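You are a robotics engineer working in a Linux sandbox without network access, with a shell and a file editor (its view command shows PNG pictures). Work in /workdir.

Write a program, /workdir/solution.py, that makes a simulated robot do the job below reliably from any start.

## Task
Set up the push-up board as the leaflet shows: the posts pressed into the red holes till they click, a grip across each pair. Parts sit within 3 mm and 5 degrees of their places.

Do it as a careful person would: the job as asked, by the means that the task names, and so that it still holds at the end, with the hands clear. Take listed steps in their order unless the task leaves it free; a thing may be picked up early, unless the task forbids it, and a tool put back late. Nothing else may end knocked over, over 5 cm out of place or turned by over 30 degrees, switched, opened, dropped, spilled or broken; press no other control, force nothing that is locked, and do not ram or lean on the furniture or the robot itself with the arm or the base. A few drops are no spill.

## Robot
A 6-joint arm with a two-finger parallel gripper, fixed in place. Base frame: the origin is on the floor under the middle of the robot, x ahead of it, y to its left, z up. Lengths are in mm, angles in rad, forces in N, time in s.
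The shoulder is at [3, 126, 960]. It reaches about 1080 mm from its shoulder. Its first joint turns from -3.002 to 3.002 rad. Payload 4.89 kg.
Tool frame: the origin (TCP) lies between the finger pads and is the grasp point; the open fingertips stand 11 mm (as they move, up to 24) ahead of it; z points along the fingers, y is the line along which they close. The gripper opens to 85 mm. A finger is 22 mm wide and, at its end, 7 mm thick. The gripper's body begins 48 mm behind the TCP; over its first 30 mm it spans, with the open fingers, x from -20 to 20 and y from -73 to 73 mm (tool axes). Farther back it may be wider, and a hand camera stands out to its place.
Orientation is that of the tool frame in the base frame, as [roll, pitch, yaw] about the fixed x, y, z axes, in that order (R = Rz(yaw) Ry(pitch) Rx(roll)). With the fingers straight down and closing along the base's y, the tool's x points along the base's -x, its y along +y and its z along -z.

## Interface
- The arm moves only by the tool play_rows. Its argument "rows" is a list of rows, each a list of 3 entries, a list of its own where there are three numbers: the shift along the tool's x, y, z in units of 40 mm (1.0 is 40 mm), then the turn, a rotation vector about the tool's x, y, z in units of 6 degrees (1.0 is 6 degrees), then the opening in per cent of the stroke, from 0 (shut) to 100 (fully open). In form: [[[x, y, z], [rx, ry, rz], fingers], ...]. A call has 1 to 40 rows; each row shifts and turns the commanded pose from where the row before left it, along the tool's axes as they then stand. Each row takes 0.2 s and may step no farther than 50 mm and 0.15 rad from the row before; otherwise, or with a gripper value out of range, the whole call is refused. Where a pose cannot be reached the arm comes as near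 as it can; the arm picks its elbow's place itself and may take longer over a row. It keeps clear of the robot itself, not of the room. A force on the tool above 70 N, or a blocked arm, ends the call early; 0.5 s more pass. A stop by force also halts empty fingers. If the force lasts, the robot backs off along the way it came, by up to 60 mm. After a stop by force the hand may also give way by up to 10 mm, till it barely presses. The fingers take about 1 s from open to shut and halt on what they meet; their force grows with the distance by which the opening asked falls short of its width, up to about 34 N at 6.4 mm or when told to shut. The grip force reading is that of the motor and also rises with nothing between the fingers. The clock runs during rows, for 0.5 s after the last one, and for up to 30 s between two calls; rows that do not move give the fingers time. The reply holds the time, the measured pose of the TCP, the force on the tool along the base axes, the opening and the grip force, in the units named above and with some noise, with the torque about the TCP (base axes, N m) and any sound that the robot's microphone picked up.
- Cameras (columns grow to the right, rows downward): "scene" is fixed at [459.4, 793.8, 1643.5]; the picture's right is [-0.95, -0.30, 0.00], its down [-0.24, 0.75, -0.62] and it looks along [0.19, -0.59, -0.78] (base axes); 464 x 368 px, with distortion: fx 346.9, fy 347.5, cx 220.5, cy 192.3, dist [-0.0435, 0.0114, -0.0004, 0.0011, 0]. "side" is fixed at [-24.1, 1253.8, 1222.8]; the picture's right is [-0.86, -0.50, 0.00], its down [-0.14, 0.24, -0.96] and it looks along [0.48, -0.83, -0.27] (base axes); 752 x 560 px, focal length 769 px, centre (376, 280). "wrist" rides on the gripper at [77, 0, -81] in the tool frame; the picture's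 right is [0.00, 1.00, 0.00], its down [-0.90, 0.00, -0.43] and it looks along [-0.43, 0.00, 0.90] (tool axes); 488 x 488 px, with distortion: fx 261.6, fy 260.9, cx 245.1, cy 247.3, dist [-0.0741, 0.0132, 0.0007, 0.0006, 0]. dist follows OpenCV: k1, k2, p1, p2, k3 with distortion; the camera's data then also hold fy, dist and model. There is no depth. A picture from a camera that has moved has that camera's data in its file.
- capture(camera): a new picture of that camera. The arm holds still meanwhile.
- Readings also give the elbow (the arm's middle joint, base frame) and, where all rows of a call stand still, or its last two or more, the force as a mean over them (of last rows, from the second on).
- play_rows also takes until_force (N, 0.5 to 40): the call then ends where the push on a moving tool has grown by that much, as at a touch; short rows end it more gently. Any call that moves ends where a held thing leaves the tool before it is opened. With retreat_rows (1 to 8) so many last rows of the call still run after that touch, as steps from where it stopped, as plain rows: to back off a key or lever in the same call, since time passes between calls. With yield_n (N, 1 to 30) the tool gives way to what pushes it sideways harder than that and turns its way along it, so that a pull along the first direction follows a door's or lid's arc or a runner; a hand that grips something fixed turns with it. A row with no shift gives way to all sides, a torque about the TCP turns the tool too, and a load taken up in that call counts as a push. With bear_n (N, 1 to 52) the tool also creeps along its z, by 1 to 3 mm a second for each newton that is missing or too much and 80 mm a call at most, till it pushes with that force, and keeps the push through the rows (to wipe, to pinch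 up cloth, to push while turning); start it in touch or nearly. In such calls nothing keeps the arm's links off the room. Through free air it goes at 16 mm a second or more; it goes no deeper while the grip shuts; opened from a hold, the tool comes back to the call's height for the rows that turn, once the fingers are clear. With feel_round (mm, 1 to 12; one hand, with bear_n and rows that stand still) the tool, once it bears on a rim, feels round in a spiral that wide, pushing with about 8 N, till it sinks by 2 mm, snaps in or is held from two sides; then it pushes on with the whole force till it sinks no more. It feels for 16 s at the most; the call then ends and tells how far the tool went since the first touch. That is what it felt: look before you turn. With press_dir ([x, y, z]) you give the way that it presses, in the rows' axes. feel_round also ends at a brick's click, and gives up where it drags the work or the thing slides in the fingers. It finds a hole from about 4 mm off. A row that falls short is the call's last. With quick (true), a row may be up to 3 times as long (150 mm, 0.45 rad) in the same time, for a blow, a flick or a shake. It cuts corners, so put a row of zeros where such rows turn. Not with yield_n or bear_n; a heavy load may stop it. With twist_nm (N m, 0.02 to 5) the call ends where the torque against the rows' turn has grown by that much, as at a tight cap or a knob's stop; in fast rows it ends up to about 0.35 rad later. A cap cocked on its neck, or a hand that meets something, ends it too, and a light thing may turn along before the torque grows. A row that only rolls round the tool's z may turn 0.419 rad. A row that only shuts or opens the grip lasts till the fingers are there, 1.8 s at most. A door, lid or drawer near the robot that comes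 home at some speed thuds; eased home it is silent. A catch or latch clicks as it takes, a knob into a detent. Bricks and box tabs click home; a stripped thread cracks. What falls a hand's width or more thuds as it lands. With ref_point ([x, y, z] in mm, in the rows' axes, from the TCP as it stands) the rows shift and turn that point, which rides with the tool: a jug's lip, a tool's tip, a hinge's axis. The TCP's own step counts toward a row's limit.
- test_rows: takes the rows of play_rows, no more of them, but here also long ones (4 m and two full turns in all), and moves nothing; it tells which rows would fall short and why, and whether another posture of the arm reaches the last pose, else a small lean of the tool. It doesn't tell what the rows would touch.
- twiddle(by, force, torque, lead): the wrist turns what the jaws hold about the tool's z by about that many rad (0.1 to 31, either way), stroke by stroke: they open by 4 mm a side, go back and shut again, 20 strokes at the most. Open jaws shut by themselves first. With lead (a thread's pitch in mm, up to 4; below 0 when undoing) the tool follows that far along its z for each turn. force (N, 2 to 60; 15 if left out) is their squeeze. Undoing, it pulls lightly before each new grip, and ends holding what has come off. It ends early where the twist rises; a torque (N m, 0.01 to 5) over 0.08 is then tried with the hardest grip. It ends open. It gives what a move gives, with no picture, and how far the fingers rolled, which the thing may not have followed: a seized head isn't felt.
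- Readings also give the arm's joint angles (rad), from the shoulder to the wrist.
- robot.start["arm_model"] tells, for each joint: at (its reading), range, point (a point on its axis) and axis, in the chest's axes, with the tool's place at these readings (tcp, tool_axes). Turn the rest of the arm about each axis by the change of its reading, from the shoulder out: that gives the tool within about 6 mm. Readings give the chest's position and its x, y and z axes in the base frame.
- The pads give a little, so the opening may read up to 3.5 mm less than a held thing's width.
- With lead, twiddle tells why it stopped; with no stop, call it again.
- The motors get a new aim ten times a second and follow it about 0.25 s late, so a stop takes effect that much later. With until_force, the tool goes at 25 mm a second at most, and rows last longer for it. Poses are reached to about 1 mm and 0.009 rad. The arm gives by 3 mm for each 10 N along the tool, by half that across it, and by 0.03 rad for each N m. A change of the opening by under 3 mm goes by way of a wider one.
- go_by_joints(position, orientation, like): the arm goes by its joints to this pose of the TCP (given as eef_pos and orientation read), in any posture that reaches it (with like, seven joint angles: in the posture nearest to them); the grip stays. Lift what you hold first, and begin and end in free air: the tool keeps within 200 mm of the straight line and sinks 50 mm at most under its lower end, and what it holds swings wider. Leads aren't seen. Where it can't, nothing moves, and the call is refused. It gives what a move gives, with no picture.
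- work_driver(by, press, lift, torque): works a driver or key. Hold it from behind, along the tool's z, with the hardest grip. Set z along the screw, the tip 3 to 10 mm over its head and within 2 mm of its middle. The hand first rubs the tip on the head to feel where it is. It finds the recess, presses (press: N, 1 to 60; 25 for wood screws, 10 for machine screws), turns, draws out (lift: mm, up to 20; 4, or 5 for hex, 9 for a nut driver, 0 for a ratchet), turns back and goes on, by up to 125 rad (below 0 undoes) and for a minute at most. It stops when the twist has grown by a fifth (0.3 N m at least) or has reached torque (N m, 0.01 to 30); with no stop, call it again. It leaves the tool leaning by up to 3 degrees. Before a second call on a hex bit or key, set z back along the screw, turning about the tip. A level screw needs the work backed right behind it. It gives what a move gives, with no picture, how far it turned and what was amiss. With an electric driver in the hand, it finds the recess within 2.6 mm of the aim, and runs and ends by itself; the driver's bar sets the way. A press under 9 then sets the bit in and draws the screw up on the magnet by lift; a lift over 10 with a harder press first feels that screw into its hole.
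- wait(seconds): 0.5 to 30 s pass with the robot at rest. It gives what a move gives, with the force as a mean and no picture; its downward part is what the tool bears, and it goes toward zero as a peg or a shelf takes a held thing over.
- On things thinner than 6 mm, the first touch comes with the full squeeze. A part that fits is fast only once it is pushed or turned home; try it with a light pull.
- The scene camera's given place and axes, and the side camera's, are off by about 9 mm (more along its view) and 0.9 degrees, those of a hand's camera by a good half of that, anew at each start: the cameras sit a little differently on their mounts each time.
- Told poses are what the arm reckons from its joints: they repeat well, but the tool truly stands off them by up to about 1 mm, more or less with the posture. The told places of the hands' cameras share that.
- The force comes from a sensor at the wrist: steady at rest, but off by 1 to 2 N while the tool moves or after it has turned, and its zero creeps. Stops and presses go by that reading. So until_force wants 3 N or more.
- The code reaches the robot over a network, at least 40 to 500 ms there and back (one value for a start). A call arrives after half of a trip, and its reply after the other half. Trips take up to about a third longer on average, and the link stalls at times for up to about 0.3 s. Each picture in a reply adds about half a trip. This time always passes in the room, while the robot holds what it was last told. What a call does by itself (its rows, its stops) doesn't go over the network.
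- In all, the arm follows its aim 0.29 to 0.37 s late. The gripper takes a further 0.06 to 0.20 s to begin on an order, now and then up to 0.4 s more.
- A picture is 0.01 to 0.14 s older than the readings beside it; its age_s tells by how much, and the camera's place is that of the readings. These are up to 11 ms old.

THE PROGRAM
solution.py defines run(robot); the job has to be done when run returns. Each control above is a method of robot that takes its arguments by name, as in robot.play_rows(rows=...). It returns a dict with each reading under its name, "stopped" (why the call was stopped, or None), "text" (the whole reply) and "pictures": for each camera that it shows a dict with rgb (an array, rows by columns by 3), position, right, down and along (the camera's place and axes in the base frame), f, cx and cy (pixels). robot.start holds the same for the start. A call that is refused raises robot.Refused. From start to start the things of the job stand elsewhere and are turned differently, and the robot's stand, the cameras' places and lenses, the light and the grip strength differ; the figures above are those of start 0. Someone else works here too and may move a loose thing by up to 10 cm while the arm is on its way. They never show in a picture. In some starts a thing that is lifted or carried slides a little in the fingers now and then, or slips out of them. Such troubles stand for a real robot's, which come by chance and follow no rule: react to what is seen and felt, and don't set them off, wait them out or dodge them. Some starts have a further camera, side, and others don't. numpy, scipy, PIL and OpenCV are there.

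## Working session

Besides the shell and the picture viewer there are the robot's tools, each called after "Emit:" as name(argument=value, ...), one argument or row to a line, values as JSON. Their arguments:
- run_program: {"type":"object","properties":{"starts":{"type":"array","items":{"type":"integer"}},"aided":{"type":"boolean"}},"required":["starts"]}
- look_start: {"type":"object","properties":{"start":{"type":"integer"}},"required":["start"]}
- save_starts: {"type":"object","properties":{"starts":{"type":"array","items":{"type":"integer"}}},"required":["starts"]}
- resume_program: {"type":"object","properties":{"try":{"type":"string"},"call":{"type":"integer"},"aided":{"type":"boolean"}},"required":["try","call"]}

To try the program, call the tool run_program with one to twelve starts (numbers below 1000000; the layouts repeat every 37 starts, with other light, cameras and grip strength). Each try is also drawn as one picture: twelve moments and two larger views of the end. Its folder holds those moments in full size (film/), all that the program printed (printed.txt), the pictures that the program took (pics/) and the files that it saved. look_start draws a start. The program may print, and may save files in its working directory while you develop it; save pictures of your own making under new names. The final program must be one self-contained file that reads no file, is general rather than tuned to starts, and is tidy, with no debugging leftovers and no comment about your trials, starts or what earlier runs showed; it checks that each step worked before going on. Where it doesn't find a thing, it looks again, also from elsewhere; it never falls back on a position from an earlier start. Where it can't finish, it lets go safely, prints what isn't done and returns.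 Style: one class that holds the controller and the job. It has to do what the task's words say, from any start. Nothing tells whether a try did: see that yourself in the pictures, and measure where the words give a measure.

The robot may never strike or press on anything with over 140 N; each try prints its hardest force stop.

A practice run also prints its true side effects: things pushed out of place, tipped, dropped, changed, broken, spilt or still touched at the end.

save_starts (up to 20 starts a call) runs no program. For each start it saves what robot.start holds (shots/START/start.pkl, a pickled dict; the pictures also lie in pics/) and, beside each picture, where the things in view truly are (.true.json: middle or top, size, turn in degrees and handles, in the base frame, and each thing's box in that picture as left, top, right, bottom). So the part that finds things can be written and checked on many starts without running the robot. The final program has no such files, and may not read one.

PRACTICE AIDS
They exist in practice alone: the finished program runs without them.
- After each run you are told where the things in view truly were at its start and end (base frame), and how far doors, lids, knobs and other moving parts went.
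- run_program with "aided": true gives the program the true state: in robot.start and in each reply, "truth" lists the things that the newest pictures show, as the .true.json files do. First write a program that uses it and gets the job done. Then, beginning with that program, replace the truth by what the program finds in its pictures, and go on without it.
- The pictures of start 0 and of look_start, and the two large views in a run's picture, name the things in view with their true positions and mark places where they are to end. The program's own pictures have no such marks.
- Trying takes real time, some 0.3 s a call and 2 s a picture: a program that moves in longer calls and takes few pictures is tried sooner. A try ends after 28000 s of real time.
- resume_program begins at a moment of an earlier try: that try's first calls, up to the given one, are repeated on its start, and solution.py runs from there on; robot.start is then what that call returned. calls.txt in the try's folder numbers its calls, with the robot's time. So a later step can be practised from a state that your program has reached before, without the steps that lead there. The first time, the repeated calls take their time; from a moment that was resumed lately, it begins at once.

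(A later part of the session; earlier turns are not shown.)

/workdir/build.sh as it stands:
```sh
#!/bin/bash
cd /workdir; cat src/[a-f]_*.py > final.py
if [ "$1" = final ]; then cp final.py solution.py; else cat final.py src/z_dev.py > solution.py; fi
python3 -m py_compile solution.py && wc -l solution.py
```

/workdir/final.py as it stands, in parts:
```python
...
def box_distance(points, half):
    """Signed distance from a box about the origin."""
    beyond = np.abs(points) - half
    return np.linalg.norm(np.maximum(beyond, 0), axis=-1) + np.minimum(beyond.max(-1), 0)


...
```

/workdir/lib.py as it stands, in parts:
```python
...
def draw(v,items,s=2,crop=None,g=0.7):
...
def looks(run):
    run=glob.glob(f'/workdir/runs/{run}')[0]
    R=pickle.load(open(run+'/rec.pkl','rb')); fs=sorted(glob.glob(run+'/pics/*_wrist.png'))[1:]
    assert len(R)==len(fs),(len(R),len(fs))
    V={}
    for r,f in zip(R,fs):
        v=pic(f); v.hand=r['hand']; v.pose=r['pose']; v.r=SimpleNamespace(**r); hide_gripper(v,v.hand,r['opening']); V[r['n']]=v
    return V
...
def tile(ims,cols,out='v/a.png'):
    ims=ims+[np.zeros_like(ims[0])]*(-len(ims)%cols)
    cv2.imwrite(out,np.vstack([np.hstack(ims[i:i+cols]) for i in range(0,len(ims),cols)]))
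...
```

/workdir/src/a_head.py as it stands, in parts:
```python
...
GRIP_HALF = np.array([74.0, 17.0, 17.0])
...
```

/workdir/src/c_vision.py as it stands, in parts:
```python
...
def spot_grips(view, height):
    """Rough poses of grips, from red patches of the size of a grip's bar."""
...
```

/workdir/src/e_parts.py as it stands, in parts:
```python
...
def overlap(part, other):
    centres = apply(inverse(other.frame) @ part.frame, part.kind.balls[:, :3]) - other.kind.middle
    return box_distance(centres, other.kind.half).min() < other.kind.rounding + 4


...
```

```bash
            self.correction, self.board = calibrate(views, board)
            for view in views:
                view.pose = view.told @ self.correction
        self.table_limits = front, low, high = table_edges(views, self.board)
        self.rack = spot_rack(views, (front + 10, front + TABLE_DEPTH, low + 40, high - 10), self.table_height + 16)
        stances = [pose(self.table_height * Z, angle * Z) for angle in np.arange(-0.24, 0.25, 0.03)]
        area = (self.board[0, 3] + 60, front + TABLE_DEPTH - 100, low + 300, high - 100)
        rough = scan(views, leaflet_edges, stances, area, self.table_height + 60, 1, blur=1.5)[0]
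        self.leaflet = fit_pose(views, leaflet_edges, rough, [8, 8, 0, 0, 0, 0.03])

    def wanted(self, kind):
        """How many parts of a kind should be lying loose."""
        in_hand = self.held is not None and self.held.kind is kind
        return sum(step.kind is kind and not step.done for step in self.steps) - in_hand

    def all_found(self, kind):
        return sum(part.kind is kind and part.score > kind.sure for part in self.loose) >= self.wanted(kind)

    def rough_poses(self, views, kind):
        """Lists of places where a part may be, the likeliest ways for it to rest first."""
        front, low, high = self.table_limits
        table, top = self.table_height, self.board[2, 3]
        corners = apply(self.board, box_corners(-BOARD_SIZE / 2 - 50, BOARD_SIZE / 2 + 50))
        whole, board = (front, front + TABLE_DEPTH, low, high), np.c_[corners.min(0), corners.max(0)][:2].ravel()
        if kind is GRIP:
            for height in (table, top):
                yield [rough for view in views for rough in spot_grips(view, height + GRIP_HALF[2])]
            yield [self.board @ pose(7 * Z) @ step.seat for step in self.steps if step.kind is GRIP]
            searches = [(whole, lying(kind, table)[:12]), (board, lying(kind, top)[:12]),
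                        (board, lying(kind, table + 14, tilt=0.2))]
        else:
            yield scan(views, kind.edges, [pose((table + 2) * Z)], whole, table + 46, 14, step=3.0)
            yield [self.board @ pose(ring - 15 * Z) for ring in RINGS]
            searches = [(board, [pose(top * Z)]), (whole, lying(kind, table)), (board, lying(kind, top)),
                        (board, lying(kind, table + 12, tilt=0.3) + lying(kind, table + 12, tilt=-0.3))]
        for area, stances in searches:
            yield scan(views, kind.edges, stances, area, middle_of(kind, stances[0])[2], 14 if kind is POST else 5)

    def find_parts(self, views):
        """Makes the list of loose parts anew: the best finds that don't overlap, as many as are due."""
        views = [masked(view, [leaflet_hull(self.leaflet)]) for view in views]
        self.loose = []
        for kind in (GRIP, POST):
            others, finds = self.loose, []
            searches = self.rough_poses(views, kind)
            while not self.all_found(kind) and (roughs := next(searches, None)) is not None:
                finds += [recognise(views, kind, rough) for rough in roughs
                          if rough[0, 3] < self.table_limits[0] + TABLE_DEPTH
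                          and not any(overlap(make_part(kind, rough), part) for part in self.loose
                                      if part.score > part.kind.sure)]
                kept = []
                for part in sorted(finds, key=lambda part: -part.score):
                    known = [other for other in others + kept + self.placed() if other.kind in (kind, GRIP)]
                    if part.score > kind.likely and not any(overlap(part, other) for other in known):
                        kept.append(part)
                self.loose = others + kept[:self.wanted(kind)]

    def survey(self):
        """Looks over the whole table, and again from elsewhere if parts are missing."""
        views = [self.past_load(self.look())] if self.calibrated else []
        if self.held is None:
            self.opening = WIDE if self.calibrated else STROKE
        views += self.look_from(FRONT_VIEWS)
        if not self.calibrated:
            self.map_room(views)
        views += self.look_from(CORNER_VIEWS)
        self.map_room(views)
        self.calibrated = True
        self.find_parts(views)
        if not (self.all_found(POST) and self.all_found(GRIP)):
            self.find_parts(views + self.look_from(OTHER_VIEWS))
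        self.mapped = True

    def check_part(self, part):
        """Looks at a loose part from where the hand is, and updates its pose."""
        seen = locate([self.look()], part.kind, part.frame, 6)
        if seen.score < STILL_THERE:
            raise RuntimeError(f'the {part.kind.name} is not where it was seen')
        part.frame = seen.frame

    def check_board(self, view):
        """The board's pose as the rings in a close view show it."""
        view = masked(self.past_load(view), [outline_of(part) for part in self.placed() + self.loose])
        about = pose((*view.hand[:2, 3], self.board[2, 3]))
        board = fit_pose([view], board_edges, self.board, [4, 4, 0.7, 0, 0, 0.01], about, (8, 6, 4, 3, 2, 1.5))
        share, count = support([view], board_edges, board)
        if share < 0.4 and count > 25:
            self.mapped = False
            raise RuntimeError('the board is not where it was seen')
        return board

    def check_held(self, view):
        """Updates how the held part sits between the fingers."""
        kind = self.held.kind
        expected = squeezed(kind, self.held.frame)
        down = -view.hand[2, :3]
        slides = [0 * down, 6 * down, 12 * down, *np.outer((5, -5, 10, -10), expected[:3, :3] @ kind.axis)]
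        for leans in ((0,), (0.15, -0.15, 0.3, -0.3, 0.5, -0.5)):
            roughs = [view.hand @ pose(slide) @ turn(Y, lean) @ expected for lean, slide in product(leans, slides)]
            seen = best_fit([view], kind, roughs, [3, 0.7, 3, 0.015, 0.06, 0.015], view.hand)
            if not leans[0] or seen.score > self.held.score + 0.05:
                self.held = make_part(kind, inverse(view.hand) @ seen.frame, seen.score)
            if self.held.score > kind.sure:
                break
        if self.held.score < 0.2:
            raise RuntimeError(f'the {kind.name} is not seen in the fingers')

    def check_seated(self, step):
        """Looks whether a part that has been let go sits in its place."""
        view, kind = self.look(), step.kind
        seat = self.check_board(view) @ step.seat
        seen = locate([view], kind, seat, 6, free=True)
        error = inverse(seat) @ seen.frame
        if (seen.score < STILL_THERE or abs(kind.axis @ error[:3, :3] @ kind.axis) < np.cos(0.09)
                or np.linalg.norm(middle_of(kind, error) - kind.middle) > 6):
            step.done = False
            raise RuntimeError(f'the {kind.name} does not sit in its place')

    # ------------------------------------------------------------ handling

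    def take(self, grasp):
        """Brings the fingers round a part and closes them on it."""
        part, kind = grasp.part, grasp.part.kind
        relative = inverse(part.frame) @ grasp.hand
        self.opening = grasp.opening
        self.travel(self.lead_in(grasp.hand[None], part)[0][0])
        self.check_part(part)
        hand = part.frame @ relative
        if self.gaps(hand, grasp.opening, skip=part).min() < -3:
            raise RuntimeError(f'no room to take the {kind.name}')
        if not self.play(self.line(self.lead_in(hand[None], part)[1][0], hand, step=8), until_force=8):
            if np.linalg.norm((self.aim - hand)[:3, 3]) > 5:
                raise RuntimeError(f'the fingers met something on their way to the {kind.name}')
            self.follow(self.line(pose(2 * Z) @ self.aim))
        self.check_part(part)
        self.set_fingers(0)
        if not self.holds(kind):
            raise RuntimeError(f'the fingers did not close on the {kind.name}')
        self.loose = [other for other in self.loose if other is not part]
        self.held, self.mishaps = make_part(kind, squeezed(kind, inverse(self.aim) @ part.frame)), 0

    def lift(self):
        kind = self.held.kind
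        self.follow(self.line(pose(LIFT * Z) @ self.aim, step=10))
        if not self.holds(kind):
            raise RuntimeError(f'the {kind.name} slipped out of the fingers')

    def let_go(self):
        """Opens the fingers and draws the hand back. Gives the part as it was left."""
        part = make_part(self.held.kind, self.measured() @ self.held.frame)
        self.held = None
        self.set_fingers(WIDE)
        aloft, before = self.lead_in(self.aim[None], part)
        self.follow(self.line(before[0], aloft[0], step=15))
        return part

    def set_down(self, seat=None):
        """Sets the held part down on a free spot, so that it can be taken anew."""
        hand = self.resting_hand(seat)
        self.travel(pose(HOVER * Z) @ hand)
        self.play(self.line(pose(-6 * Z) @ hand, step=3), until_force=4)
        self.loose.append(self.let_go())

    def line_up(self, step):
        """Brings the held part just over its seat. Gives the hand's pose with the part home."""
        kind = step.kind
        above = pose((kind.depth + HOVER) * Z)
        home = self.best_placing(kind, self.held.frame, self.board @ step.seat)[1]
        self.travel(above @ home)
        for _ in range(4):
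            view = self.look()
            self.check_held(view)
            seat = self.check_board(view) @ step.seat
            now = inverse(seat) @ view.hand @ self.held.frame
            spin = np.arctan2(now[1, 0] - now[0, 1], now[0, 0] + now[1, 1])
            home = seat @ turn(Z, spin if kind is POST else np.pi * np.round(spin / np.pi)) @ inverse(self.held.frame)
            if self.gaps(home, kind.width).min() < -3:
                raise RuntimeError(f'the {kind.name} cannot be put in as it is held')
            change = inverse(view.hand) @ above @ home
            if np.linalg.norm(change[:3, 3]) < 4 and np.linalg.norm(rotation_vector(change)) < 0.04:
                self.aim = view.hand
                return home
            self.follow(self.line(above @ home, step=10))
        raise RuntimeError(f'the {kind.name} does not stay put in the fingers')

    def press(self, home, force):
        """Presses down toward home till the force is felt. Tells how far short the hand stays."""
        self.play(self.line(pose(-0.7 * force * Z) @ home, step=4), until_force=force)
        return self.measured()[2, 3] - home[2, 3]

    def is_fast(self):
        """Tries the held post with a light pull."""
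        start = self.measured()
        self.follow(self.line(start, start))
        before = self.reading['ft_force'][2]
        self.follow(self.line(pose(3 * Z) @ start, pose(3 * Z) @ start))
        pull = before - self.reading['ft_force'][2]
        self.follow(self.line(start))
        return pull > 3

    def press_home(self, kind, home):
        """Presses the held part into its seat; a post has to click, or else prove fast."""
        self.clicked = False
        short = self.press(home, 12 if kind is POST else 8)
        if short > 0.5 * kind.depth and self.mishaps and self.holds(kind):
            self.play([self.aim] * 3, bear_n=10, feel_round=4, press_dir=(-self.aim[2, :3]).tolist())
            home = pose((self.aim - home)[:3, 3] * [1, 1, 0]) @ home
            short = self.press(home, 12)
        if kind is POST and not self.clicked and short < 0.5 * kind.depth:
            short = self.press(home, 25)
        if not self.holds(kind):
            raise RuntimeError(f'the {kind.name} slipped out of the fingers')
        if short > (5 if self.clicked else 4):
            self.play(self.line(pose((kind.depth + 10) * Z) @ home, step=8))
            raise RuntimeError(f'the {kind.name} stopped {short:.0f} mm short of its seat')
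        if kind is POST and not (self.clicked or self.is_fast()):
            self.play(self.line(pose((kind.depth + 10) * Z) @ home, step=8))
            raise RuntimeError('the post did not click')

    # ------------------------------------------------------------ the steps

    def in_hole(self, part, step):
        return part.kind is POST and np.linalg.norm((part.frame - self.board @ step.seat)[:3, 3]) < 12

    def choose_grasp(self, step):
        """Which part to take for a step and how; those farthest from the last seat go first."""
        parts = [part for part in self.loose if part.kind is step.kind]
        parts = ([part for part in parts if self.in_hole(part, step)]
                 or [part for part in parts if not any(self.in_hole(part, other) for other in self.steps)])
        if not parts:
            raise RuntimeError(f'no loose {step.kind.name} is to be seen')
        last = (self.board @ self.steps[-1].seat)[:3, 3]
        for seat in (self.board @ step.seat, None):
            grasp = min((self.best_grasp(part, seat) for part in parts),
                        key=lambda grasp: grasp.cost - 0.25 * np.linalg.norm(grasp.part.frame[:3, 3] - last))
            if np.isfinite(grasp.cost):
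                return grasp
        raise RuntimeError(f'there is no room to take a {step.kind.name}')

    def do_step(self, step):
        """Does a step, or else sets its part down in a better way for the next try."""
        kind, seat, home = step.kind, self.board @ step.seat, None
        if self.held is not None and self.held.kind is not kind:
            self.set_down()
        if self.held is None:
            grasp = self.choose_grasp(step)
            self.take(grasp)
            if self.in_hole(grasp.part, step):
                home = pose((seat - grasp.part.frame)[2, 3] * Z) @ self.aim
            else:
                self.lift()
        if home is None:
            if self.mishaps > 2 or not np.isfinite(self.best_placing(kind, self.held.frame, seat)[0]):
                self.set_down(seat)
                return
            home = self.line_up(step)
            self.follow(self.line(pose((kind.depth + 5) * Z) @ home, step=10))
        self.press_home(kind, home)
        self.let_go()
        step.done = True
        self.check_seated(step)

    def recover(self):
        """After trouble: keeps a part that is still held, else clears the hand to look round anew."""
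        self.play([self.aim])
        if self.held is not None and self.holds(self.held.kind):
            self.mishaps += 1
            return
        self.held, self.mapped = None, False
        if self.opening < NARROW:
            self.set_fingers(NARROW)
        if self.aim[2, 3] < self.table_height + 170:
            back = self.aim @ pose(-30 * Z)
            self.play(self.line(back, pose(50 * Z) @ back, step=15))

    def attempt(self, action, step):
        try:
            action(step)
        except (RuntimeError, self.robot.Refused) as trouble:
            print(f'{step.name}: {trouble}')
            self.recover()

    def work_on(self, step):
        if not self.mapped:
            self.survey()
        self.do_step(step)

    def inspect(self, step):
        """Looks once more at a grip that was put on earlier."""
        self.travel(self.board @ pose(90 * Z) @ step.seat @ DOWN)
        self.check_seated(step)

    def next_step(self):
        return next((step for step in self.steps if not step.done and step.tries < MAX_TRIES
                     and all(need.done for need in step.needs)), None)

    def withdraw(self):
        """Sets down whatever is still held and lifts the hand clear."""
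        if self.held is not None:
            try:
                self.set_down()
            except (RuntimeError, self.robot.Refused):
                self.play(self.line(pose(-300 * Z) @ self.aim, step=10)[:40], until_force=4)
                self.held = None
                self.set_fingers(WIDE)
        self.look_from(FRONT_VIEWS[2:3])

    def run(self):
        try:
            self.find_board()
            while self.next_step() is not None:
                while (step := self.next_step()) is not None:
                    step.tries += 1
                    self.attempt(self.work_on, step)
                for step in self.steps[:-1]:
                    if step.done and step.kind is GRIP and self.held is None:
                        self.attempt(self.inspect, step)
            self.withdraw()
        except (RuntimeError, self.robot.Refused) as trouble:
            print(trouble)
        undone = [step.name for step in self.steps if not step.done]
        print('not done: ' + ', '.join(undone) if undone else 'the board is set up')


def run(robot):
    BoardAssembler(robot).run()
E
python3 - <<'E'
s=open('src/a_head.py').read()
s=s.replace("from scipy.ndimage import binary_closing, label, maximum_filter","from scipy.ndimage import maximum_filter")
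s=s.replace("POST_LENGTH, PEG_LENGTH, SHOULDER, POST_WIDTH = 88.0, 18.0, 74.0, 35.5\n","POST_LENGTH, PEG_LENGTH, SHOULDER, POST_WIDTH = 88.0, 18.0, 74.0, 35.5\nPOST_LYING_TILT = np.radians(93.4)      # it rests on its flange and its shoulder\n")
s=s.replace("GRIP_WIDTH = 32.0","GRIP_WIDTH = 34.0")
s=s.replace("STROKE = 85.0\n","STROKE = 85.0\nTABLE_DEPTH = 620.0     # how far behind the table's front edge things are sought\n")
open('src/a_head.py','w').write(s)
s=open('src/c_vision.py').read()
s=s.replace("def scan(views, masks, edges, stances, area, level, count, step=4.0, blur=1.0):","def scan(views, edges, stances, area, level, count, step=4.0, blur=1.2):")
s=s.replace('''"""The best places in the area for a thing in any of the stances, as (score, pose)."""''','''"""The best poses in the area for a thing in any of the stances, its edges near this level."""''')
s=s.replace("fields = [edge_field(view, mask, wide, level, grain, blur) for view, mask in zip(views, masks)]","fields = [edge_field(view, wide, level, grain, blur) for view in views]")
s=s.replace("""for view, mask, field in zip(views, masks, fields)
                   if sample(mask, project""","""for view, field in zip(views, fields)
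                   if sample(view.free, project""")
s=s.replace("return [(best[i, j], pose(places[i, j]) @ stances[scores[:, i, j].argmax()]) for i, j in peaks]","return [pose(places[i, j]) @ stances[scores[:, i, j].argmax()] for i, j in peaks]")
s=s.replace("def edge_field(view, mask, area,","def edge_field(view, area,").replace("and the mask, both","and the view's mask, both").replace("+ 3.0) * mask","+ 3.0) * view.free").replace("sample(mask, spots, cv2.INTER_NEAREST)\n\n\ndef scan","sample(view.free, spots, cv2.INTER_NEAREST)\n\n\ndef scan")
s=s.replace("edge_field(view, masked(view, [hull]).free, area,","edge_field(masked(view, [hull]), area,")
s=s.replace("borne / (counts + 3)","borne / (counts + 4)")
open('src/c_vision.py','w').write(s)
s=open('src/z_dev.py').read()
a=s.index("def _part(p)"); b=s.index("_look=BoardAssembler.look")
s=s[:a]+'''def _part(p): return f"{p.kind.name} {middle_of(p.kind,p.frame).round(1)} ax{(p.frame[:3,:3]@p.kind.axis).round(2)} s{p.score:.2f}"
_last={}
_sup=support
def support(*a):
    r=_sup(*a); _last[a[1].__name__]=r; return r
_loc=locate
def locate(*a,**k):
    r=_loc(*a,**k); _last['loc']=r; return r
_wrap('map_room',lambda s,r,*a:f"board {_pp(s.board)} leaflet {apply(s.leaflet,[96.5,0,0]).round()} lim {np.array(s.table_limits).round()} corr {s.correction[:3,3].round(1)}")
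_wrap('find_parts',lambda s,r,*a:' | '.join(_part(p) for p in s.loose))
_wrap('check_part',lambda s,r,p:_part(_last['loc']))
_wrap('check_seated',lambda s,r,st:_part(_last['loc'])+f" off {(middle_of(st.kind,_last['loc'].frame)-middle_of(st.kind,s.board@st.seat)).round(1)}")
_wrap('check_board',lambda s,r,v:f"d{(apply(r,apply(inverse(s.board),v.hand[:3,3]))-v.hand[:3,3]).round(1)} {np.array(_last['board_edges'])}")
_wrap('check_held',lambda s,r,v:f"{_part(s.held)}")
_wrap('choose_grasp',lambda s,r,st:f"{_part(r.part)} cost {r.cost:.0f} open {r.opening} pointing {r.hand[:3,2].round(2)}")
_wrap('take',lambda s,r,g:f"held {_part(s.held)}")
_wrap('route',lambda s,r,*a:' '.join(str(c[:3,3].round()) for c in r) if s.held else len(r))
_wrap('resting_hand',lambda s,r,*a:_pp(r))
_wrap('is_fast',lambda s,r:r)
_wrap('line_up',lambda s,r,st:f"home {r[:3,3].round(1)}")
_wrap('work_on',lambda s,r,st:f"=== {st.name} done {st.done}")
_wrap('inspect'); _wrap('withdraw')
'''+s[b:]
s=s.replace("except RuntimeError as e: _say(f'!! {name}: {e}'); raise","""except RuntimeError as e:
            if name in ('work_on','inspect','withdraw'): _say(f'!! {a[0].name if a else name}: {e}', _part(_last['loc']) if 'seen' in str(e) or 'sit' in str(e) else '')
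            raise""")
open('src/z_dev.py','w').write(s)
s=open('lib.py').read()
s=s.replace("SimpleNamespace(kind=KIND[k],frame=f,alike=0)","make_part(KIND[k],f)").replace("SimpleNamespace(kind=KIND[r.held[0]],frame=r.held[1])","make_part(KIND[r.held[0]],r.held[1])")
open('lib.py','w').write(s)
E
./build.sh
cat > t14.py <<'E'
from lib import *
import sys
runs=RUNS10[int(sys.argv[1])::2]
for run in runs:
    V,a=survey_views(run); J=job_at(a); J.calibrated=True; t=time.time(); J.map_room(V); 
    T=[np.array(x['centre']) for x in truth(int(run.split('start')[1])) if x['name'].startswith('handle')]
    J.steps+=[SimpleNamespace(kind=k,done=False,seat=J.steps[2].seat) for k in (POST,GRIP)]   # ask for one more of each
    J.find_parts(V)
    print(run,f'{time.time()-t:.0f}s',' '.join(f"{p.kind.name[0]}{p.score:.2f}/{min(np.linalg.norm(middle_of(p.kind,p.frame)-c) for c in T):.0f}" for p in J.loose),flush=True)
E
export OMP_NUM_THREADS=1; python3 t14.py 0 > v/a.txt 2>&1 & python3 t14.py 1 > v/b.txt 2>&1; wait; cat v/a.txt v/b.txt
```

```text
1480 solution.py
010_start0 49s g0.89/1 g0.79/2 p0.65/1 p0.65/1 p0.56/1 p0.51/1
010_start2 52s g0.85/2 g0.77/2 p0.71/2 p0.70/2 p0.68/2 p0.55/1
010_start4 51s g0.82/1 g0.80/1 p0.71/2 p0.70/2 p0.64/2 p0.45/2
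010_start7 47s g0.79/2 g0.77/2 g0.42/24 p0.66/1 p0.60/1 p0.52/2 p0.51/1
010_start9 40s g0.81/1 g0.76/1 p0.67/3 p0.56/2 p0.50/1 p0.46/1
010_start12 44s g0.84/2 g0.77/2 p0.75/1 p0.60/1 p0.59/1 p0.54/2
010_start1 53s g0.86/2 g0.82/1 g0.46/24 p0.74/2 p0.72/1 p0.64/0 p0.50/0
010_start3 55s g0.87/1 g0.78/2 p0.67/1 p0.67/1 p0.66/2 p0.56/1
010_start5 47s g0.85/1 g0.81/2 g0.54/22 p0.65/1 p0.64/2 p0.64/1 p0.57/1
010_start8 46s g0.81/3 g0.76/3 p0.56/4 p0.55/3 p0.42/3 p0.41/4
010_start10 30s g0.88/2 g0.84/3 g0.64/24 p0.74/2 p0.73/3 p0.58/2 p0.53/2
010_start13 45s g0.85/2 g0.80/1 p0.71/2 p0.70/2 p0.55/2 p0.46/2
```

```bash
cd /workdir && python3 - <<'E'
s=open('src/e_parts.py').read()
s=s.replace("    return box_distance(centres, other.kind.half).min() < other.kind.rounding + 4","    return (box_distance(centres, other.kind.half) < other.kind.rounding + 0.6 * part.kind.balls[:, 3]).any()")
open('src/e_parts.py','w').write(s)
s=open('src/f_job.py').read()
s=s.replace("""            for height in (table, top):
                yield [rough for view in views for rough in spot_grips(view, height + GRIP_HALF[2])]
""","""            yield [rough for height, view in product((table, top), views)
                   for rough in spot_grips(view, height + GRIP_HALF[2])]
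""")
open('src/f_job.py','w').write(s)
E
./build.sh
cat > summ.py <<'E'
import sys,glob,re
def sc(L,k): 
    v=[float(re.search(r' s(\d\.\d\d)',l).group(1)) for l in L if l.startswith(k)]; return f'{min(v):.2f}' if v else '-'
for d in sorted(sum([glob.glob(f'runs/{a}*') for a in sys.argv[1:]],[])):
    try: L=open(d+'/dev.txt').read().split('\n')
    except Exception: continue
    off=[max(abs(float(x)) for x in l.split('off [')[1].rstrip(']').split()) for l in L if l.startswith('check_seated')]
    print('==',d[5:],sum('done True' in l for l in L),'done',sum('snap' in l for l in L),'snaps; min held',sc(L,'check_held'),'part',sc(L,'check_part'),'seated',sc(L,'check_seated'),'off',max(off+[0]),L[-2][:9])
    last=''
    for i,l in enumerate(L):
        if l.startswith('  #'): last=l
        if l.startswith('!!'): print('   ',last.split(' F[')[0].strip()[:50],l[:150].replace('; the commanded pose is now the measured one',''))
        elif l.startswith('  #'):
            m=re.search('thud|reach|blocked|above|knock|bear_n',l)
            if m: print('   ',l.split(' F[')[0].strip()[:90],m.group(0))
        elif l.startswith(('Traceback','  File','ValueError','TypeError','resting','is_fast')): print('   ',l[:150])
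E
```

```text
1480 solution.py
```

Emit:
run_program(
  starts=[11,26,0,1,5,9,10],
  aided=true,
)

```text
start 11: the program ran to its end; ended at 284 s after 115 calls; force stops 0; side effects: none; picture: runs/011_start11/film.png
truly, at the start (base frame, mm): handle grip middle [437.0, -275.0, 757.0], turned 78.0 degrees; handle grip middle [746.0, -267.0, 757.0], turned 102.0 degrees; handle post middle [362.0, 430.0, 784.0], turned -115.0 degrees; handle post middle [392.0, 220.0, 784.0], turned 174.0 degrees; handle post middle [797.0, 369.0, 757.0], turned 66.0 degrees; handle post middle [712.0, 431.0, 757.0], turned 88.0 degrees; push-up board middle [530.0, 100.0, 752.0], turned -90.0 degrees
truly, at the end (base frame, mm): handle grip middle [437.0, -275.0, 757.0], turned 78.0 degrees; handle grip middle [530.0, 343.0, 836.0], turned -180.0 degrees; handle post middle [585.0, 343.0, 790.0], turned -145.0 degrees; handle post middle [475.0, 343.0, 790.0], turned -171.0 degrees; handle post middle [474.0, -143.0, 790.0], turned 93.0 degrees; handle post middle [584.0, -143.0, 790.0], turned 139.0 degrees; light switch rocker middle [550.0, -536.0, 1143.0], turned to 7.0 degrees (shut -7.0, open 7.0); leaflet middle [789.0, 76.0, 873.0], turned -96.0 degrees
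truly, parts that move: light switch rocker turns from -7 (shut) to 7 (open) degrees: 7 at the start, 7 to 7 on the way, 7 at the end
near right post: the arm fell short
5, in find_parts
    while not self.all_found(kind) and (roughs := next(searches, None)) is not None:
                                                  ~~~~^^^^^^^^^^^^^^^^
  File "solution.py", line 1121, in rough_poses
    yield scan(views, kind.edges, [pose((table + 2) * Z)], whole, table + 46, 14, step=3.0)
          ~~~~^^^^^^^^^^^^^^^^^^^^^^^^^^^^^^^^^^^^^^^^^^^^^^^^^^^^^^^^^^^^^^^^^^^^^^^^^^^^^
  File "solution.py", line 438, in scan
    flat = (rows[:, :, None] * field.shape[1] + columns[:, None]).reshape(len(rays), -1)
ValueError: cannot reshape array of size 0 into shape (0,newaxis)

start 26: the program ran to its end; ended at 280 s after 135 calls; force stops 0; side effects: none; picture: runs/011_start26/film.png
truly, at the start (base frame, mm): handle grip middle [489.0, -340.0, 757.0], turned 142.0 degrees; handle grip middle [679.0, -236.0, 757.0], turned -106.0 degrees; handle post middle [363.0, 536.0, 784.0], turned -64.0 degrees; handle post middle [728.0, 536.0, 757.0], turned 118.0 degrees; handle post middle [377.0, 187.0, 784.0], turned -65.0 degrees; handle post middle [754.0, 361.0, 784.0], turned 102.0 degrees; push-up board middle [530.0, 150.0, 752.0], turned -90.0 degrees; leaflet middle [772.0, 84.0, 873.0], turned -97.0 degrees
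truly, at the end (base frame, mm): handle grip middle [529.0, 393.0, 836.0], turned 180.0 degrees; handle grip middle [530.0, -93.0, 836.0], turned -180.0 degrees; handle post middle [584.0, 393.0, 790.0], turned -79.0 degrees; handle post middle [475.0, -93.0, 790.0], turned 4.0 degrees; handle post middle [585.0, -93.0, 790.0], turned -110.0 degrees; handle post middle [474.0, 393.0, 790.0], turned 72.0 degrees; push-up board middle [529.0, 150.0, 752.0], turned -90.0 degrees; leaflet middle [772.0, 84.0, 873.0], turned -97.0 degrees
truly, parts that move: light switch rocker turns from -7 (shut) to 7 (open) degrees: 7 at the start, 7 to 7 on the way, 7 at the end
near right post: the arm fell short
the board is set up

start 0: the program ran to its end; ended at 225 s after 98 calls; force stops 0; side effects: none; picture: runs/011_start0/film.png
truly, at the start (base frame, mm): handle grip middle [620.0, -316.0, 757.0], turned -89.0 degrees; handle grip middle [881.0, -284.0, 757.0], turned 135.0 degrees; handle post middle [568.0, 554.0, 784.0], turned -153.0 degrees; handle post middle [685.0, 538.0, 789.0], turned -90.0 degrees; handle post middle [587.0, 330.0, 784.0], turned -13.0 degrees; handle post middle [593.0, 475.0, 784.0], turned -76.0 degrees; push-up board middle [730.0, 200.0, 752.0], turned -90.0 degrees
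truly, at the end (base frame, mm): handle grip middle [730.0, 442.0, 836.0], turned 0.0 degrees; handle grip middle [729.0, -43.0, 836.0], turned -180.0 degrees; handle post middle [784.0, 443.0, 790.0], turned 162.0 degrees; handle post middle [674.0, 443.0, 790.0], turned -90.0 degrees; handle post middle [674.0, -43.0, 790.0], turned -44.0 degrees; handle post middle [784.0, -43.0, 790.0], turned -120.0 degrees; push-up board middle [729.0, 200.0, 752.0], turned -90.0 degrees; leaflet middle [993.0, 221.0, 873.0], turned -94.0 degrees
truly, parts that move: light switch rocker turns from -7 (shut) to 7 (open) degrees: 7 at the start, 7 to 7 on the way, 7 at the end
the board is set up

start 1: the program ran to its end; ended at 198 s after 96 calls; force stops 0; side effects: none; picture: runs/011_start1/film.png
truly, at the start (base frame, mm): handle grip middle [611.0, -130.0, 757.0], turned 24.0 degrees; handle grip middle [781.0, -83.0, 757.0], turned -2.0 degrees; handle post middle [490.0, 507.0, 784.0], turned -80.0 degrees; handle post middle [585.0, 588.0, 789.0], turned -90.0 degrees; handle post middle [920.0, 556.0, 784.0], turned 152.0 degrees; handle post middle [814.0, 456.0, 784.0], turned 51.0 degrees; push-up board middle [630.0, 250.0, 752.0], turned -90.0 degrees; leaflet middle [895.0, 192.0, 873.0], turned -95.0 degrees; light switch rocker middle [650.0, -386.0, 1143.0], turned to 7.0 degrees (shut -7.0, open 7.0)
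truly, at the end (base frame, mm): handle grip middle [630.0, 7.0, 836.0], turned 0.0 degrees; handle grip middle [629.0, 493.0, 836.0], turned 0.0 degrees; handle post middle [574.0, 493.0, 790.0], turned -95.0 degrees; handle post middle [684.0, 493.0, 790.0], turned -105.0 degrees; handle post middle [574.0, 7.0, 790.0], turned 92.0 degrees; handle post middle [684.0, 7.0, 790.0], turned -39.0 degrees; push-up board middle [629.0, 250.0, 752.0], turned -90.0 degrees
truly, parts that move: light switch rocker turns from -7 (shut) to 7 (open) degrees: 7 at the start, 7 to 7 on the way, 7 at the end
the board is set up

start 5: the program ran to its end; ended at 214 s after 100 calls; force stops 0; side effects: none; picture: runs/011_start5/film.png
truly, at the start (base frame, mm): handle grip middle [439.0, -170.0, 757.0], turned -97.0 degrees; handle grip middle [589.0, -240.0, 757.0], turned -43.0 degrees; handle post middle [733.0, 472.0, 784.0], turned -137.0 degrees; handle post middle [831.0, 515.0, 784.0], turned 93.0 degrees; handle post middle [425.0, 271.0, 784.0], turned -89.0 degrees; handle post middle [435.0, 369.0, 784.0], turned -51.0 degrees; push-up board middle [580.0, 200.0, 752.0], turned -90.0 degrees; leaflet middle [805.0, 201.0, 873.0], turned -94.0 degrees
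truly, at the end (base frame, mm): handle grip middle [579.0, -44.0, 836.0], turned 0.0 degrees; handle grip middle [579.0, 442.0, 836.0], turned 0.0 degrees; handle post middle [524.0, 443.0, 790.0], turned -93.0 degrees; handle post middle [634.0, 443.0, 790.0], turned 123.0 degrees; handle post middle [524.0, -43.0, 790.0], turned -118.0 degrees; handle post middle [634.0, -43.0, 790.0], turned -94.0 degrees; push-up board middle [579.0, 200.0, 752.0], turned -90.0 degrees; leaflet middle [805.0, 201.0, 873.0], turned -94.0 degrees
truly, parts that move: light switch rocker turns from -7 (shut) to 7 (open) degrees: 7 at the start, 7 to 7 on the way, 7 at the end
the board is set up

start 9: the program ran to its end; ended at 628 s after 290 calls; force stops 0; side effects: none; picture: runs/011_start9/film.png
truly, at the start (base frame, mm): handle grip middle [615.0, -204.0, 757.0], turned 72.0 degrees; handle grip middle [825.0, -111.0, 757.0], turned -170.0 degrees; handle post middle [466.0, 541.0, 784.0], turned -127.0 degrees; handle post middle [478.0, 451.0, 784.0], turned 101.0 degrees; handle post middle [791.0, 477.0, 784.0], turned -23.0 degrees; handle post middle [654.0, 581.0, 784.0], turned 147.0 degrees
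truly, at the end (base frame, mm): handle grip middle [606.0, 332.0, 836.0], turned -178.0 degrees; handle grip middle [572.0, 86.0, 781.0], turned 180.0 degrees; handle post middle [551.0, 329.0, 790.0], turned -137.0 degrees; handle post middle [565.0, -157.0, 790.0], turned 67.0 degrees; handle post middle [675.0, -153.0, 790.0], turned -94.0 degrees; handle post middle [661.0, 332.0, 790.0], turned 153.0 degrees; push-up board middle [613.0, 88.0, 752.0], turned -88.0 degrees; leaflet middle [895.0, 151.0, 873.0], turned -88.0 degrees
truly, parts that move: light switch rocker turns from -7 (shut) to 7 (open) degrees: 7 at the start, 7 to 7 on the way, 7 at the end
far left post: the post is not seen in the fingers
far left post: the post stopped 13 mm short of its seat
near left post: the post slipped out of the fingers
left grip: the grip slipped out of the fingers
near right post: the board is not where it was seen
right grip: stopped in row 8: the held thing left the tool; the commanded pose is now the measured one
right grip: stopped in row 9: the held thing left the tool; the commanded pose is now the measured one
right grip: the grip stopped 15 mm short of its seat
right grip: the grip stopped 15 mm short of its seat
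right grip: the grip stopped 13 mm short of its seat
right grip: the grip stopped 14 mm short of its seat
not done: right grip

start 10: the program ran to its end; ended at 252 s after 118 calls; force stops 0; side effects: none; picture: runs/011_start10/film.png
truly, at the start (base frame, mm): handle grip middle [529.0, -106.0, 757.0], turned 30.0 degrees; handle grip middle [731.0, -178.0, 757.0], turned 175.0 degrees; handle post middle [800.0, 607.0, 784.0], turned -163.0 degrees; handle post middle [471.0, 622.0, 784.0], turned -85.0 degrees; handle post middle [812.0, 442.0, 784.0], turned -61.0 degrees; handle post middle [477.0, 521.0, 784.0], turned 93.0 degrees
truly, at the end (base frame, mm): handle grip middle [630.0, 7.0, 836.0], turned 0.0 degrees; handle grip middle [630.0, 493.0, 836.0], turned 180.0 degrees; handle post middle [684.0, 7.0, 790.0], turned 152.0 degrees; handle post middle [684.0, 493.0, 790.0], turned -99.0 degrees; handle post middle [574.0, 7.0, 790.0], turned -91.0 degrees; handle post middle [574.0, 493.0, 790.0], turned 78.0 degrees; push-up board middle [629.0, 250.0, 752.0], turned -90.0 degrees
truly, parts that move: light switch rocker turns from -7 (shut) to 7 (open) degrees: 7 at the start, 7 to 7 on the way, 7 at the end
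right grip: the fingers met something on their way to the grip
the board is set up
```

```bash
cd /workdir && python3 summ.py 011
```

```text
== 011_start0 6 done 4 snaps; min held 0.41 part 0.54 seated 0.60 off 1.7 cpu 25.25
== 011_start1 6 done 4 snaps; min held 0.46 part 0.64 seated 0.61 off 1.2 cpu 30.69
== 011_start10 6 done 4 snaps; min held 0.46 part 0.57 seated 0.66 off 1.9 cpu 42.06
    #84 t185.4 n12 {'until_force': 8} [527.3, -106.9,  !! right grip: the fingers met something on their way to the grip 
== 011_start11 4 done 4 snaps; min held 0.51 part 0.49 seated 0.60 off 2.5 cpu 63.31
    resting_hand [7.1s] [496.  100.2 791.2] rv[  0.  175.6   0. ]
    resting_hand [6.9s] [494.3 100.2 792.4] rv[  0.  168.2   0. ]
    #98 t257.4 n6  [456.8, -132.5, 815.5] reach
    #98 t257.4 n6  [456.8, -132.5, 815.5] !! near right post: the arm fell short 
    #100 t259.7 n6  [456.9, -132.6, 815.4] reach
    Traceback (most recent call last):
      File "solution.py", line 1478, in run
      File "solution.py", line 1403, in run
      File "solution.py", line 1367, in attempt
      File "solution.py", line 1442, in g
      File "solution.py", line 1374, in work_on
      File "solution.py", line 1158, in survey
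      File "solution.py", line 1442, in g
      File "solution.py", line 1135, in find_parts
      File "solution.py", line 1121, in rough_poses
      File "solution.py", line 438, in scan
    ValueError: cannot reshape array of size 0 into shape (0,newaxis)
== 011_start26 6 done 4 snaps; min held 0.48 part 0.49 seated 0.59 off 1.9 cpu 53.95
    resting_hand [7.1s] [498.1 149.9 791.5] rv[  -0.  -176.9   -0. ]
    #88 t198.5 n6  [459.7, -84.6, 814.2] reach
    #88 t198.5 n6  [459.7, -84.6, 814.2] !! near right post: the arm fell short 
    #90 t200.3 n7  [459.8, -84.7, 814.3] reach
    is_fast [0.0s] True
== 011_start5 6 done 4 snaps; min held 0.43 part 0.58 seated 0.56 off 3.1 cpu 25.36
== 011_start9 5 done 4 snaps; min held 0.28 part 0.48 seated 0.53 off 2.6 cpu 183.8
    #34 capture [('post', 684, 444, 809, 6)] !! far left post: the post is not seen in the fingers post [654.4 581.1 783.4] ax[-0. -0.  1.] s0.55
    #44 t138.1 n3 {'bear_n': 10, 'feel_round': 4, 'press_dir': [-0.19082252441973238, -0.00548 bear_n
    #46 t140.6 n2  [678.6, 443.4, 859.6] !! far left post: the post stopped 13 mm short of its seat 
    #62 t161.1 n5  [466.0, 540.5, 843.6] !! near left post: the post slipped out of the fingers 
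    #103 t244.9 n5  [614.3, -204.3, 811.9] !! left grip: the grip slipped out of the fingers 
    #159 capture [('grip', 606, 332, 836, 0), ('post', !! near right post: the board is not where it was seen post [478.3 450.7 783.5] ax[-0. -0.  1.] s0.53
    #197 t437.4 n18  [757.7, -227.7, 812.5] !! right grip: stopped in row 8: the held thing left the tool 
    #222 t483.4 n15  [743.3, -220.4, 823.2] !! right grip: stopped in row 9: the held thing left the tool 
    #251 t537.1 n2  [620.0, -155.4, 870.5] !! right grip: the grip stopped 15 mm short of its seat 
    #257 t559.2 n3 {'bear_n': 10, 'feel_round': 4, 'press_dir': [-0.0019999986666669333, -0.00 bear_n
    #259 t561.5 n2  [620.1, -155.1, 870.8] !! right grip: the grip stopped 15 mm short of its seat 
    #265 t583.7 n3 {'bear_n': 10, 'feel_round': 4, 'press_dir': [-0.003999989333341866, 0.0015 bear_n
    #267 t586.0 n2  [620.5, -155.3, 872.4] !! right grip: the grip stopped 13 mm short of its seat 
    resting_hand [0.8s] [571.9  86.3 791.4] rv[  -0.  -179.6   -0. ]
    #283 t614.5 n2  [620.2, -155.6, 871.3] !! right grip: the grip stopped 14 mm short of its seat 
    resting_hand [0.0s] [572.8  86.3 790.8] rv[  -0.  -179.8   -0. ]
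```

```bash
cd /workdir && f=runs/011_start9/dev.txt; awk '/#2[89] t|#3[0-9] |#4[0-7] /||(NR>38&&NR<75&&!/^  #/)' $f | cut -c1-190 | sed 's/stopped in row.*//' | head -44; echo ...; sed -n '/=== far right post/,/#160/p' $f | cut -c1-260| sed 's/stopped in row.*//'
```

```text
route [0.0s] 1
find_parts [36.8s] grip [ 825.1 -111.2  756.9] ax[ 0.99  0.17 -0.  ] s0.83 | grip [ 614.2 -204.6  757.2] ax[ 0.31  0.95 -0.  ] s0.80 | post [791.  476.4 783. ] ax[-0.01  0.    1.  ] s0.69 | 
choose_grasp [0.6s] post [653.7 580.7 783.4] ax[-0.   -0.01  1.  ] s0.58 cost 1 open 56.0 pointing [ 0.    0.01 -1.  ]
route [0.0s] 1
check_part [0.0s] post [653.7 580.8 784. ] ax[-0.   -0.01  1.  ] s0.55
  #29 t105.5 n9 {'until_force': 8} [653.1, 580.5, 800.1] F[0.0, -0.2, 0.1] w56.4 g0.1
  #30 capture 
check_part [0.0s] post [654.4 581.1 783.4] ax[-0. -0.  1.] s0.55
  #31 t107.1 n2  [653.1, 580.5, 800.2] F[-0.3, 0.1, 0.6] w35.7 g22.5
take [0.1s] held post [-1.4  0.  16.8] ax[ 0.  0. -1.] s1.00
  #32 t108.9 n5  [652.8, 580.3, 844.7] F[0.2, 0.6, -0.4] w35.7 g22.8
route [0.0s] [684. 441. 847.]
  #33 t110.8 n6  [683.1, 441.5, 847.6] F[-0.3, 0.2, -0.1] w33.6 g22.4
  #34 capture [('post', 684, 444, 809, 6)]
!! far left post: the post is not seen in the fingers post [654.4 581.1 783.4] ax[-0. -0.  1.] s0.55
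  #35 t112.4 n1  [683.1, 441.6, 847.7] F[-0.1, 0.5, 0.2] w33.6 g22.9
route [0.0s] [684. 441. 858.]
  #36 t113.4 n1  [684.5, 441.4, 858.3] F[0.0, 0.0, 0.2] w33.6 g22.1
  #37 capture [('post', 686, 444, 820, 7)]
check_held [0.6s] post [-8.6 -0.8 35.7] ax[ 0.25 -0.   -0.97] s0.30
check_board [0.0s] d[0.2 0.6 0.3] [  0.84 113.  ]
  #38 t115.5 n3  [685.5, 443.9, 867.5] F[-0.7, -0.1, -0.5] w33.6 g23.0
  #39 capture [('post', 678, 442, 829, 13)]
check_held [0.6s] post [-10.2  -1.   40.9] ax[ 0.21  0.   -0.98] s0.32
check_board [0.0s] d[0.1 0.5 0.3] [  0.89 153.  ]
  #40 t117.1 n1  [683.2, 442.6, 872.0] F[-0.5, -0.2, -0.2] w33.6 g22.8
  #41 capture [('post', 677, 441, 834, 12)]
check_held [0.6s] post [-9.6 -1.  40.8] ax[ 0.19  0.   -0.98] s0.34
check_board [0.0s] d[0.1 0.5 0.1] [  0.89 152.  ]
line_up [2.0s] home [683.1 442.6 832.2]
  #42 t119.0 n2  [683.5, 442.7, 855.6] F[-0.2, 0.1, -0.4] w33.6 g22.7
  #43 t120.8 n8 {'until_force': 12} [683.9, 443.3, 846.7] F[-0.9, 1.2, 1.1] w33.6 g23.0 
  #44 t138.1 n3 {'bear_n': 10, 'feel_round': 4, 'press_dir': [-0.19082252441973238, -0.0054898574648349005, 0.9816092020957712]} [680.2, 443.5, 845.8] F[1.0, -2.4, 6.8] w32.7 g22.9 the tool 
  #45 t139.4 n6 {'until_force': 12} [680.6, 444.5, 845.4] F[0.7, 0.8, 1.8] w32.7 g22.9 
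  #46 t140.6 n2  [678.6, 443.4, 859.6] F[-0.1, -0.1, -0.4] w32.7 g22.7
  #47 t141.5 n1  [678.6, 443.2, 859.4] F[-0.2, 0.2, -0.7] w32.7 g22.4
...
work_on [0.9s] === far right post done True
choose_grasp [0.2s] post [478.2 450.2 782.1] ax[ 0. -0.  1.] s0.49 cost 0 open 56.0 pointing [-0.  0. -1.]
route [0.1s] 3
  #152 t350.1 n18  [478.0, 450.1, 862.1] F[-0.3, 0.8, -1.6] w56.1 g0.1
  #153 capture 
check_part [0.1s] post [478.4 450.8 782.7] ax[ 0. -0.  1.] s0.54
  #154 t353.6 n8 {'until_force': 8} [479.2, 450.7, 799.0] F[0.2, 1.1, 1.2] w56.1 g0.1
  #155 capture 
check_part [0.0s] post [478.3 450.7 783.5] ax[-0. -0.  1.] s0.53
  #156 t355.2 n2  [479.1, 450.8, 799.3] F[0.9, 1.1, 1.5] w36.0 g22.8
take [0.2s] held post [ 0.8  0.  15.8] ax[-0.  0. -1.] s1.00
  #157 t357.0 n5  [478.7, 450.3, 844.0] F[0.2, 0.9, 0.1] w36.0 g22.8
route [0.1s] [607. 239. 844.] [575. -44. 846.]
  #158 t362.4 n23  [573.3, -39.2, 849.0] F[2.1, 13.4, 7.6] w17.1 g23.4
  #159 capture [('grip', 606, 332, 836, 0), ('post', 551, 329, 790, 0), ('post', 582, -33, 794, 12), ('post', 676, -153, 790, 0), ('post', 661, 333, 790, 0), ('oard', 613, 88, 752, 0)]
check_held [0.6s] post [ 9.1 -0.1  3.7] ax[-0.48  0.   -0.88] s0.28
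!! near right post: the board is not where it was seen post [478.3 450.7 783.5] ax[-0. -0.  1.] s0.53
  #160 t364.1 n1  [573.2, -39.7, 849.3] F[1.1, 12.7, 8.6] w17.7 g22.9
```

View /workdir/runs/011_start9/film.png

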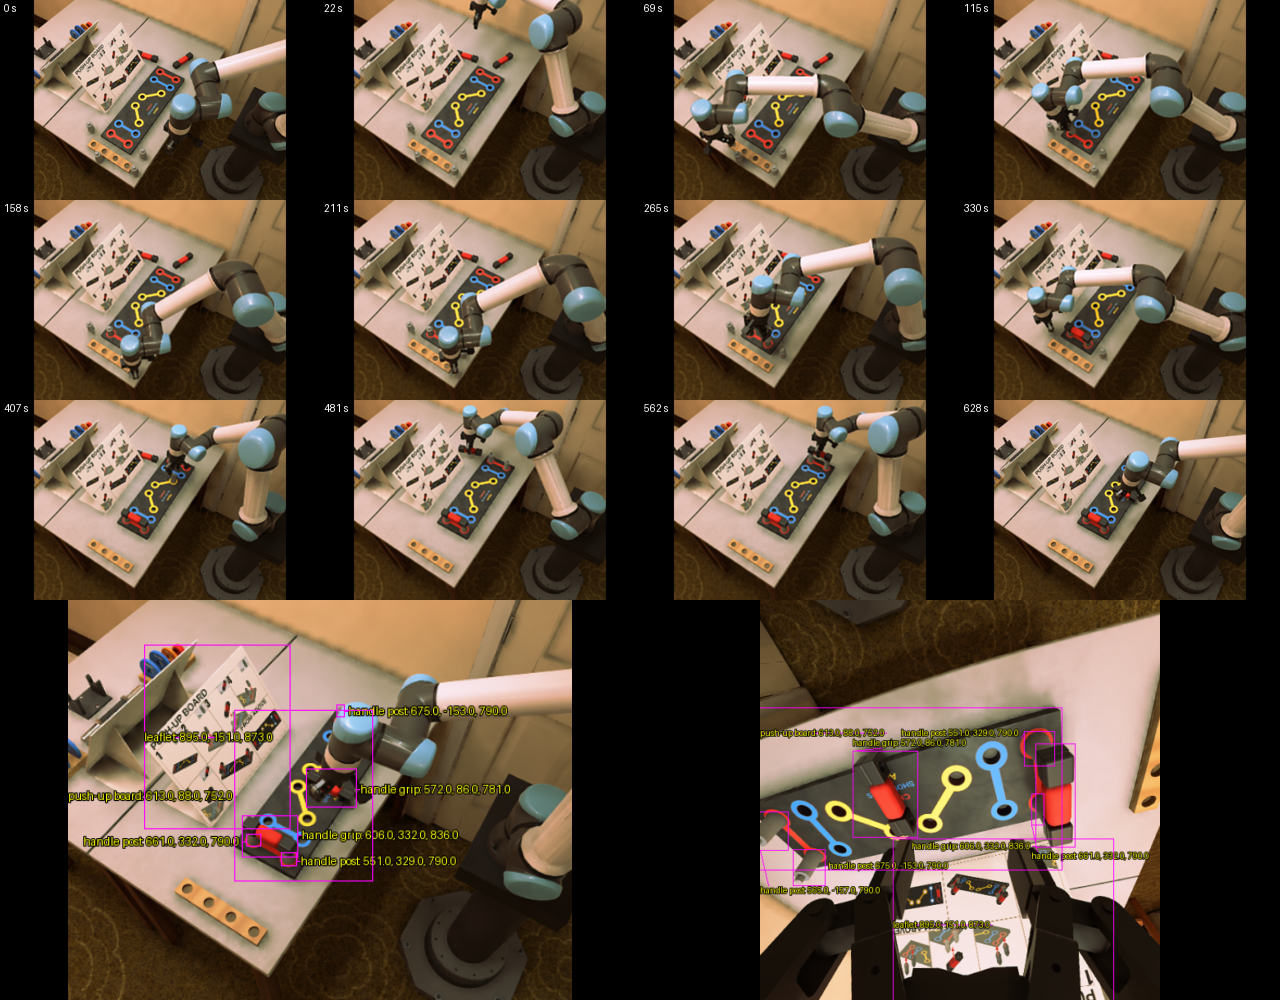

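```bash
cd /workdir && grep -E "^  #(9[5-9]) " runs/011_start11/dev.txt | cut -c1-420; grep -E "^  #(8[0-4]) |check_part" runs/011_start10/dev.txt | sed -n '/#8[0-4]/,+1p' | cut -c1-200 | tail -5; grep choose_grasp runs/011_start10/dev.txt | tail -2; grep -E "capture \[.*grip" runs/011_start9/dev.txt | tail -12 | cut -c1-70 | tr '\n' ' '; cat > t12.py <<'E'
from lib import *
V=looks('011_start9'); print([k for k in V if k>215])
def at(v,items,c,s=2,w=240): return draw(v,items,s,(c[0]-w/2,c[1]-w/2,w,w))
ims=[at(V[34],[],(245,290)),at(V[39],[(post_edges,V[39].hand@V[41].r.held[1])],(245,290)),at(V[159],[],(245,290))]
ks=[k for k in V if 235<k<250][-3:]
ims+=[at(V[ks[0]],[],(245,230)),at(V[ks[1]],[],(245,250),2),at(V[ks[2]],[],(245,250),2)]
tile(ims,3)
E
python3 t12.py
```

```text
  #95 t250.7 n2  [462.6, -135.9, 831.8] F[1.6, -0.6, -1.0] w35.3 g19.1
  #96 t253.4 n8 {'until_force': 12} [464.0, -137.0, 808.2] F[1.1, -2.0, 1.6] w35.3 g19.9 heard: snap stopped in row 8: the force on the tool changed by as much as was asked; the commanded pose now lies on the row's line, as far along as the tool got
  #97 t256.0 n2  [464.0, -137.0, 808.2] F[0.1, 0.2, 0.5] w56.0 g0.0
  #98 t257.4 n6  [456.8, -132.5, 815.5] F[0.7, 0.2, 0.4] w56.0 g0.0 out of reach, approached as far as the arm can: row 2 (row 2: the arm would meet the robot's body; short by 13.0 mm and 0.0 rad)
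  #99 t258.6 n1  [456.9, -132.6, 815.4] F[0.8, -0.3, 0.1] w56.0 g0.1
  #81 capture [('post', 574, 7, 790, 0)]
  #82 t181.0 n10  [527.7, -107.4, 860.0] F[0.2, -1.8, -0.7] w55.9 g0.0
  #83 capture 
  #84 t185.4 n12 {'until_force': 8} [527.3, -106.9, 792.6] F[-0.9, 0.6, 2.1] w56.2 g0.1 stopped in row 11: the force on the tool changed by as much as was asked; the commanded pose now lies on the row
check_part [0.1s] grip [ 504.4 -165.2  755.8] ax[0.88 0.48 0.  ] s0.82
choose_grasp [0.1s] grip [ 527.3 -107.2  755.8] ax[0.87 0.5  0.01] s0.88 cost 5 open 56.0 pointing [ 0.01  0.   -1.  ]
choose_grasp [0.1s] grip [ 504.2 -165.9  755.5] ax[0.88 0.48 0.01] s0.79 cost 7 open 56.0 pointing [ 0.01  0.   -1.  ]
  #129 capture [('grip', 628, 442, 869, 0)]   #131 capture [('grip', 629, 443, 873, 0)]   #136 capture [('grip', 629, 443, 836, 0)]   #159 capture [('grip', 606, 332, 836, 0), ('post', 551, 329, 790, 0)   #201 capture [('grip', 812, -131, 757, 0)]   #226 capture [('grip', 784, -207, 757, 90)]   #248 capture [('grip', 619, -155, 872, 90)]   #254 capture [('grip', 620, -155, 872, 90)]   #262 capture [('grip', 619, -155, 873, 90)]   #274 capture [('grip', 572, 87, 781, 90)]   #280 capture [('grip', 618, -155, 874, 90)]   #290 capture [('grip', 572, 86, 781, 90)] [217, 219, 226, 228, 230, 232, 234, 236, 238, 240, 242, 244, 248, 254, 262, 274, 276, 280, 290]
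```

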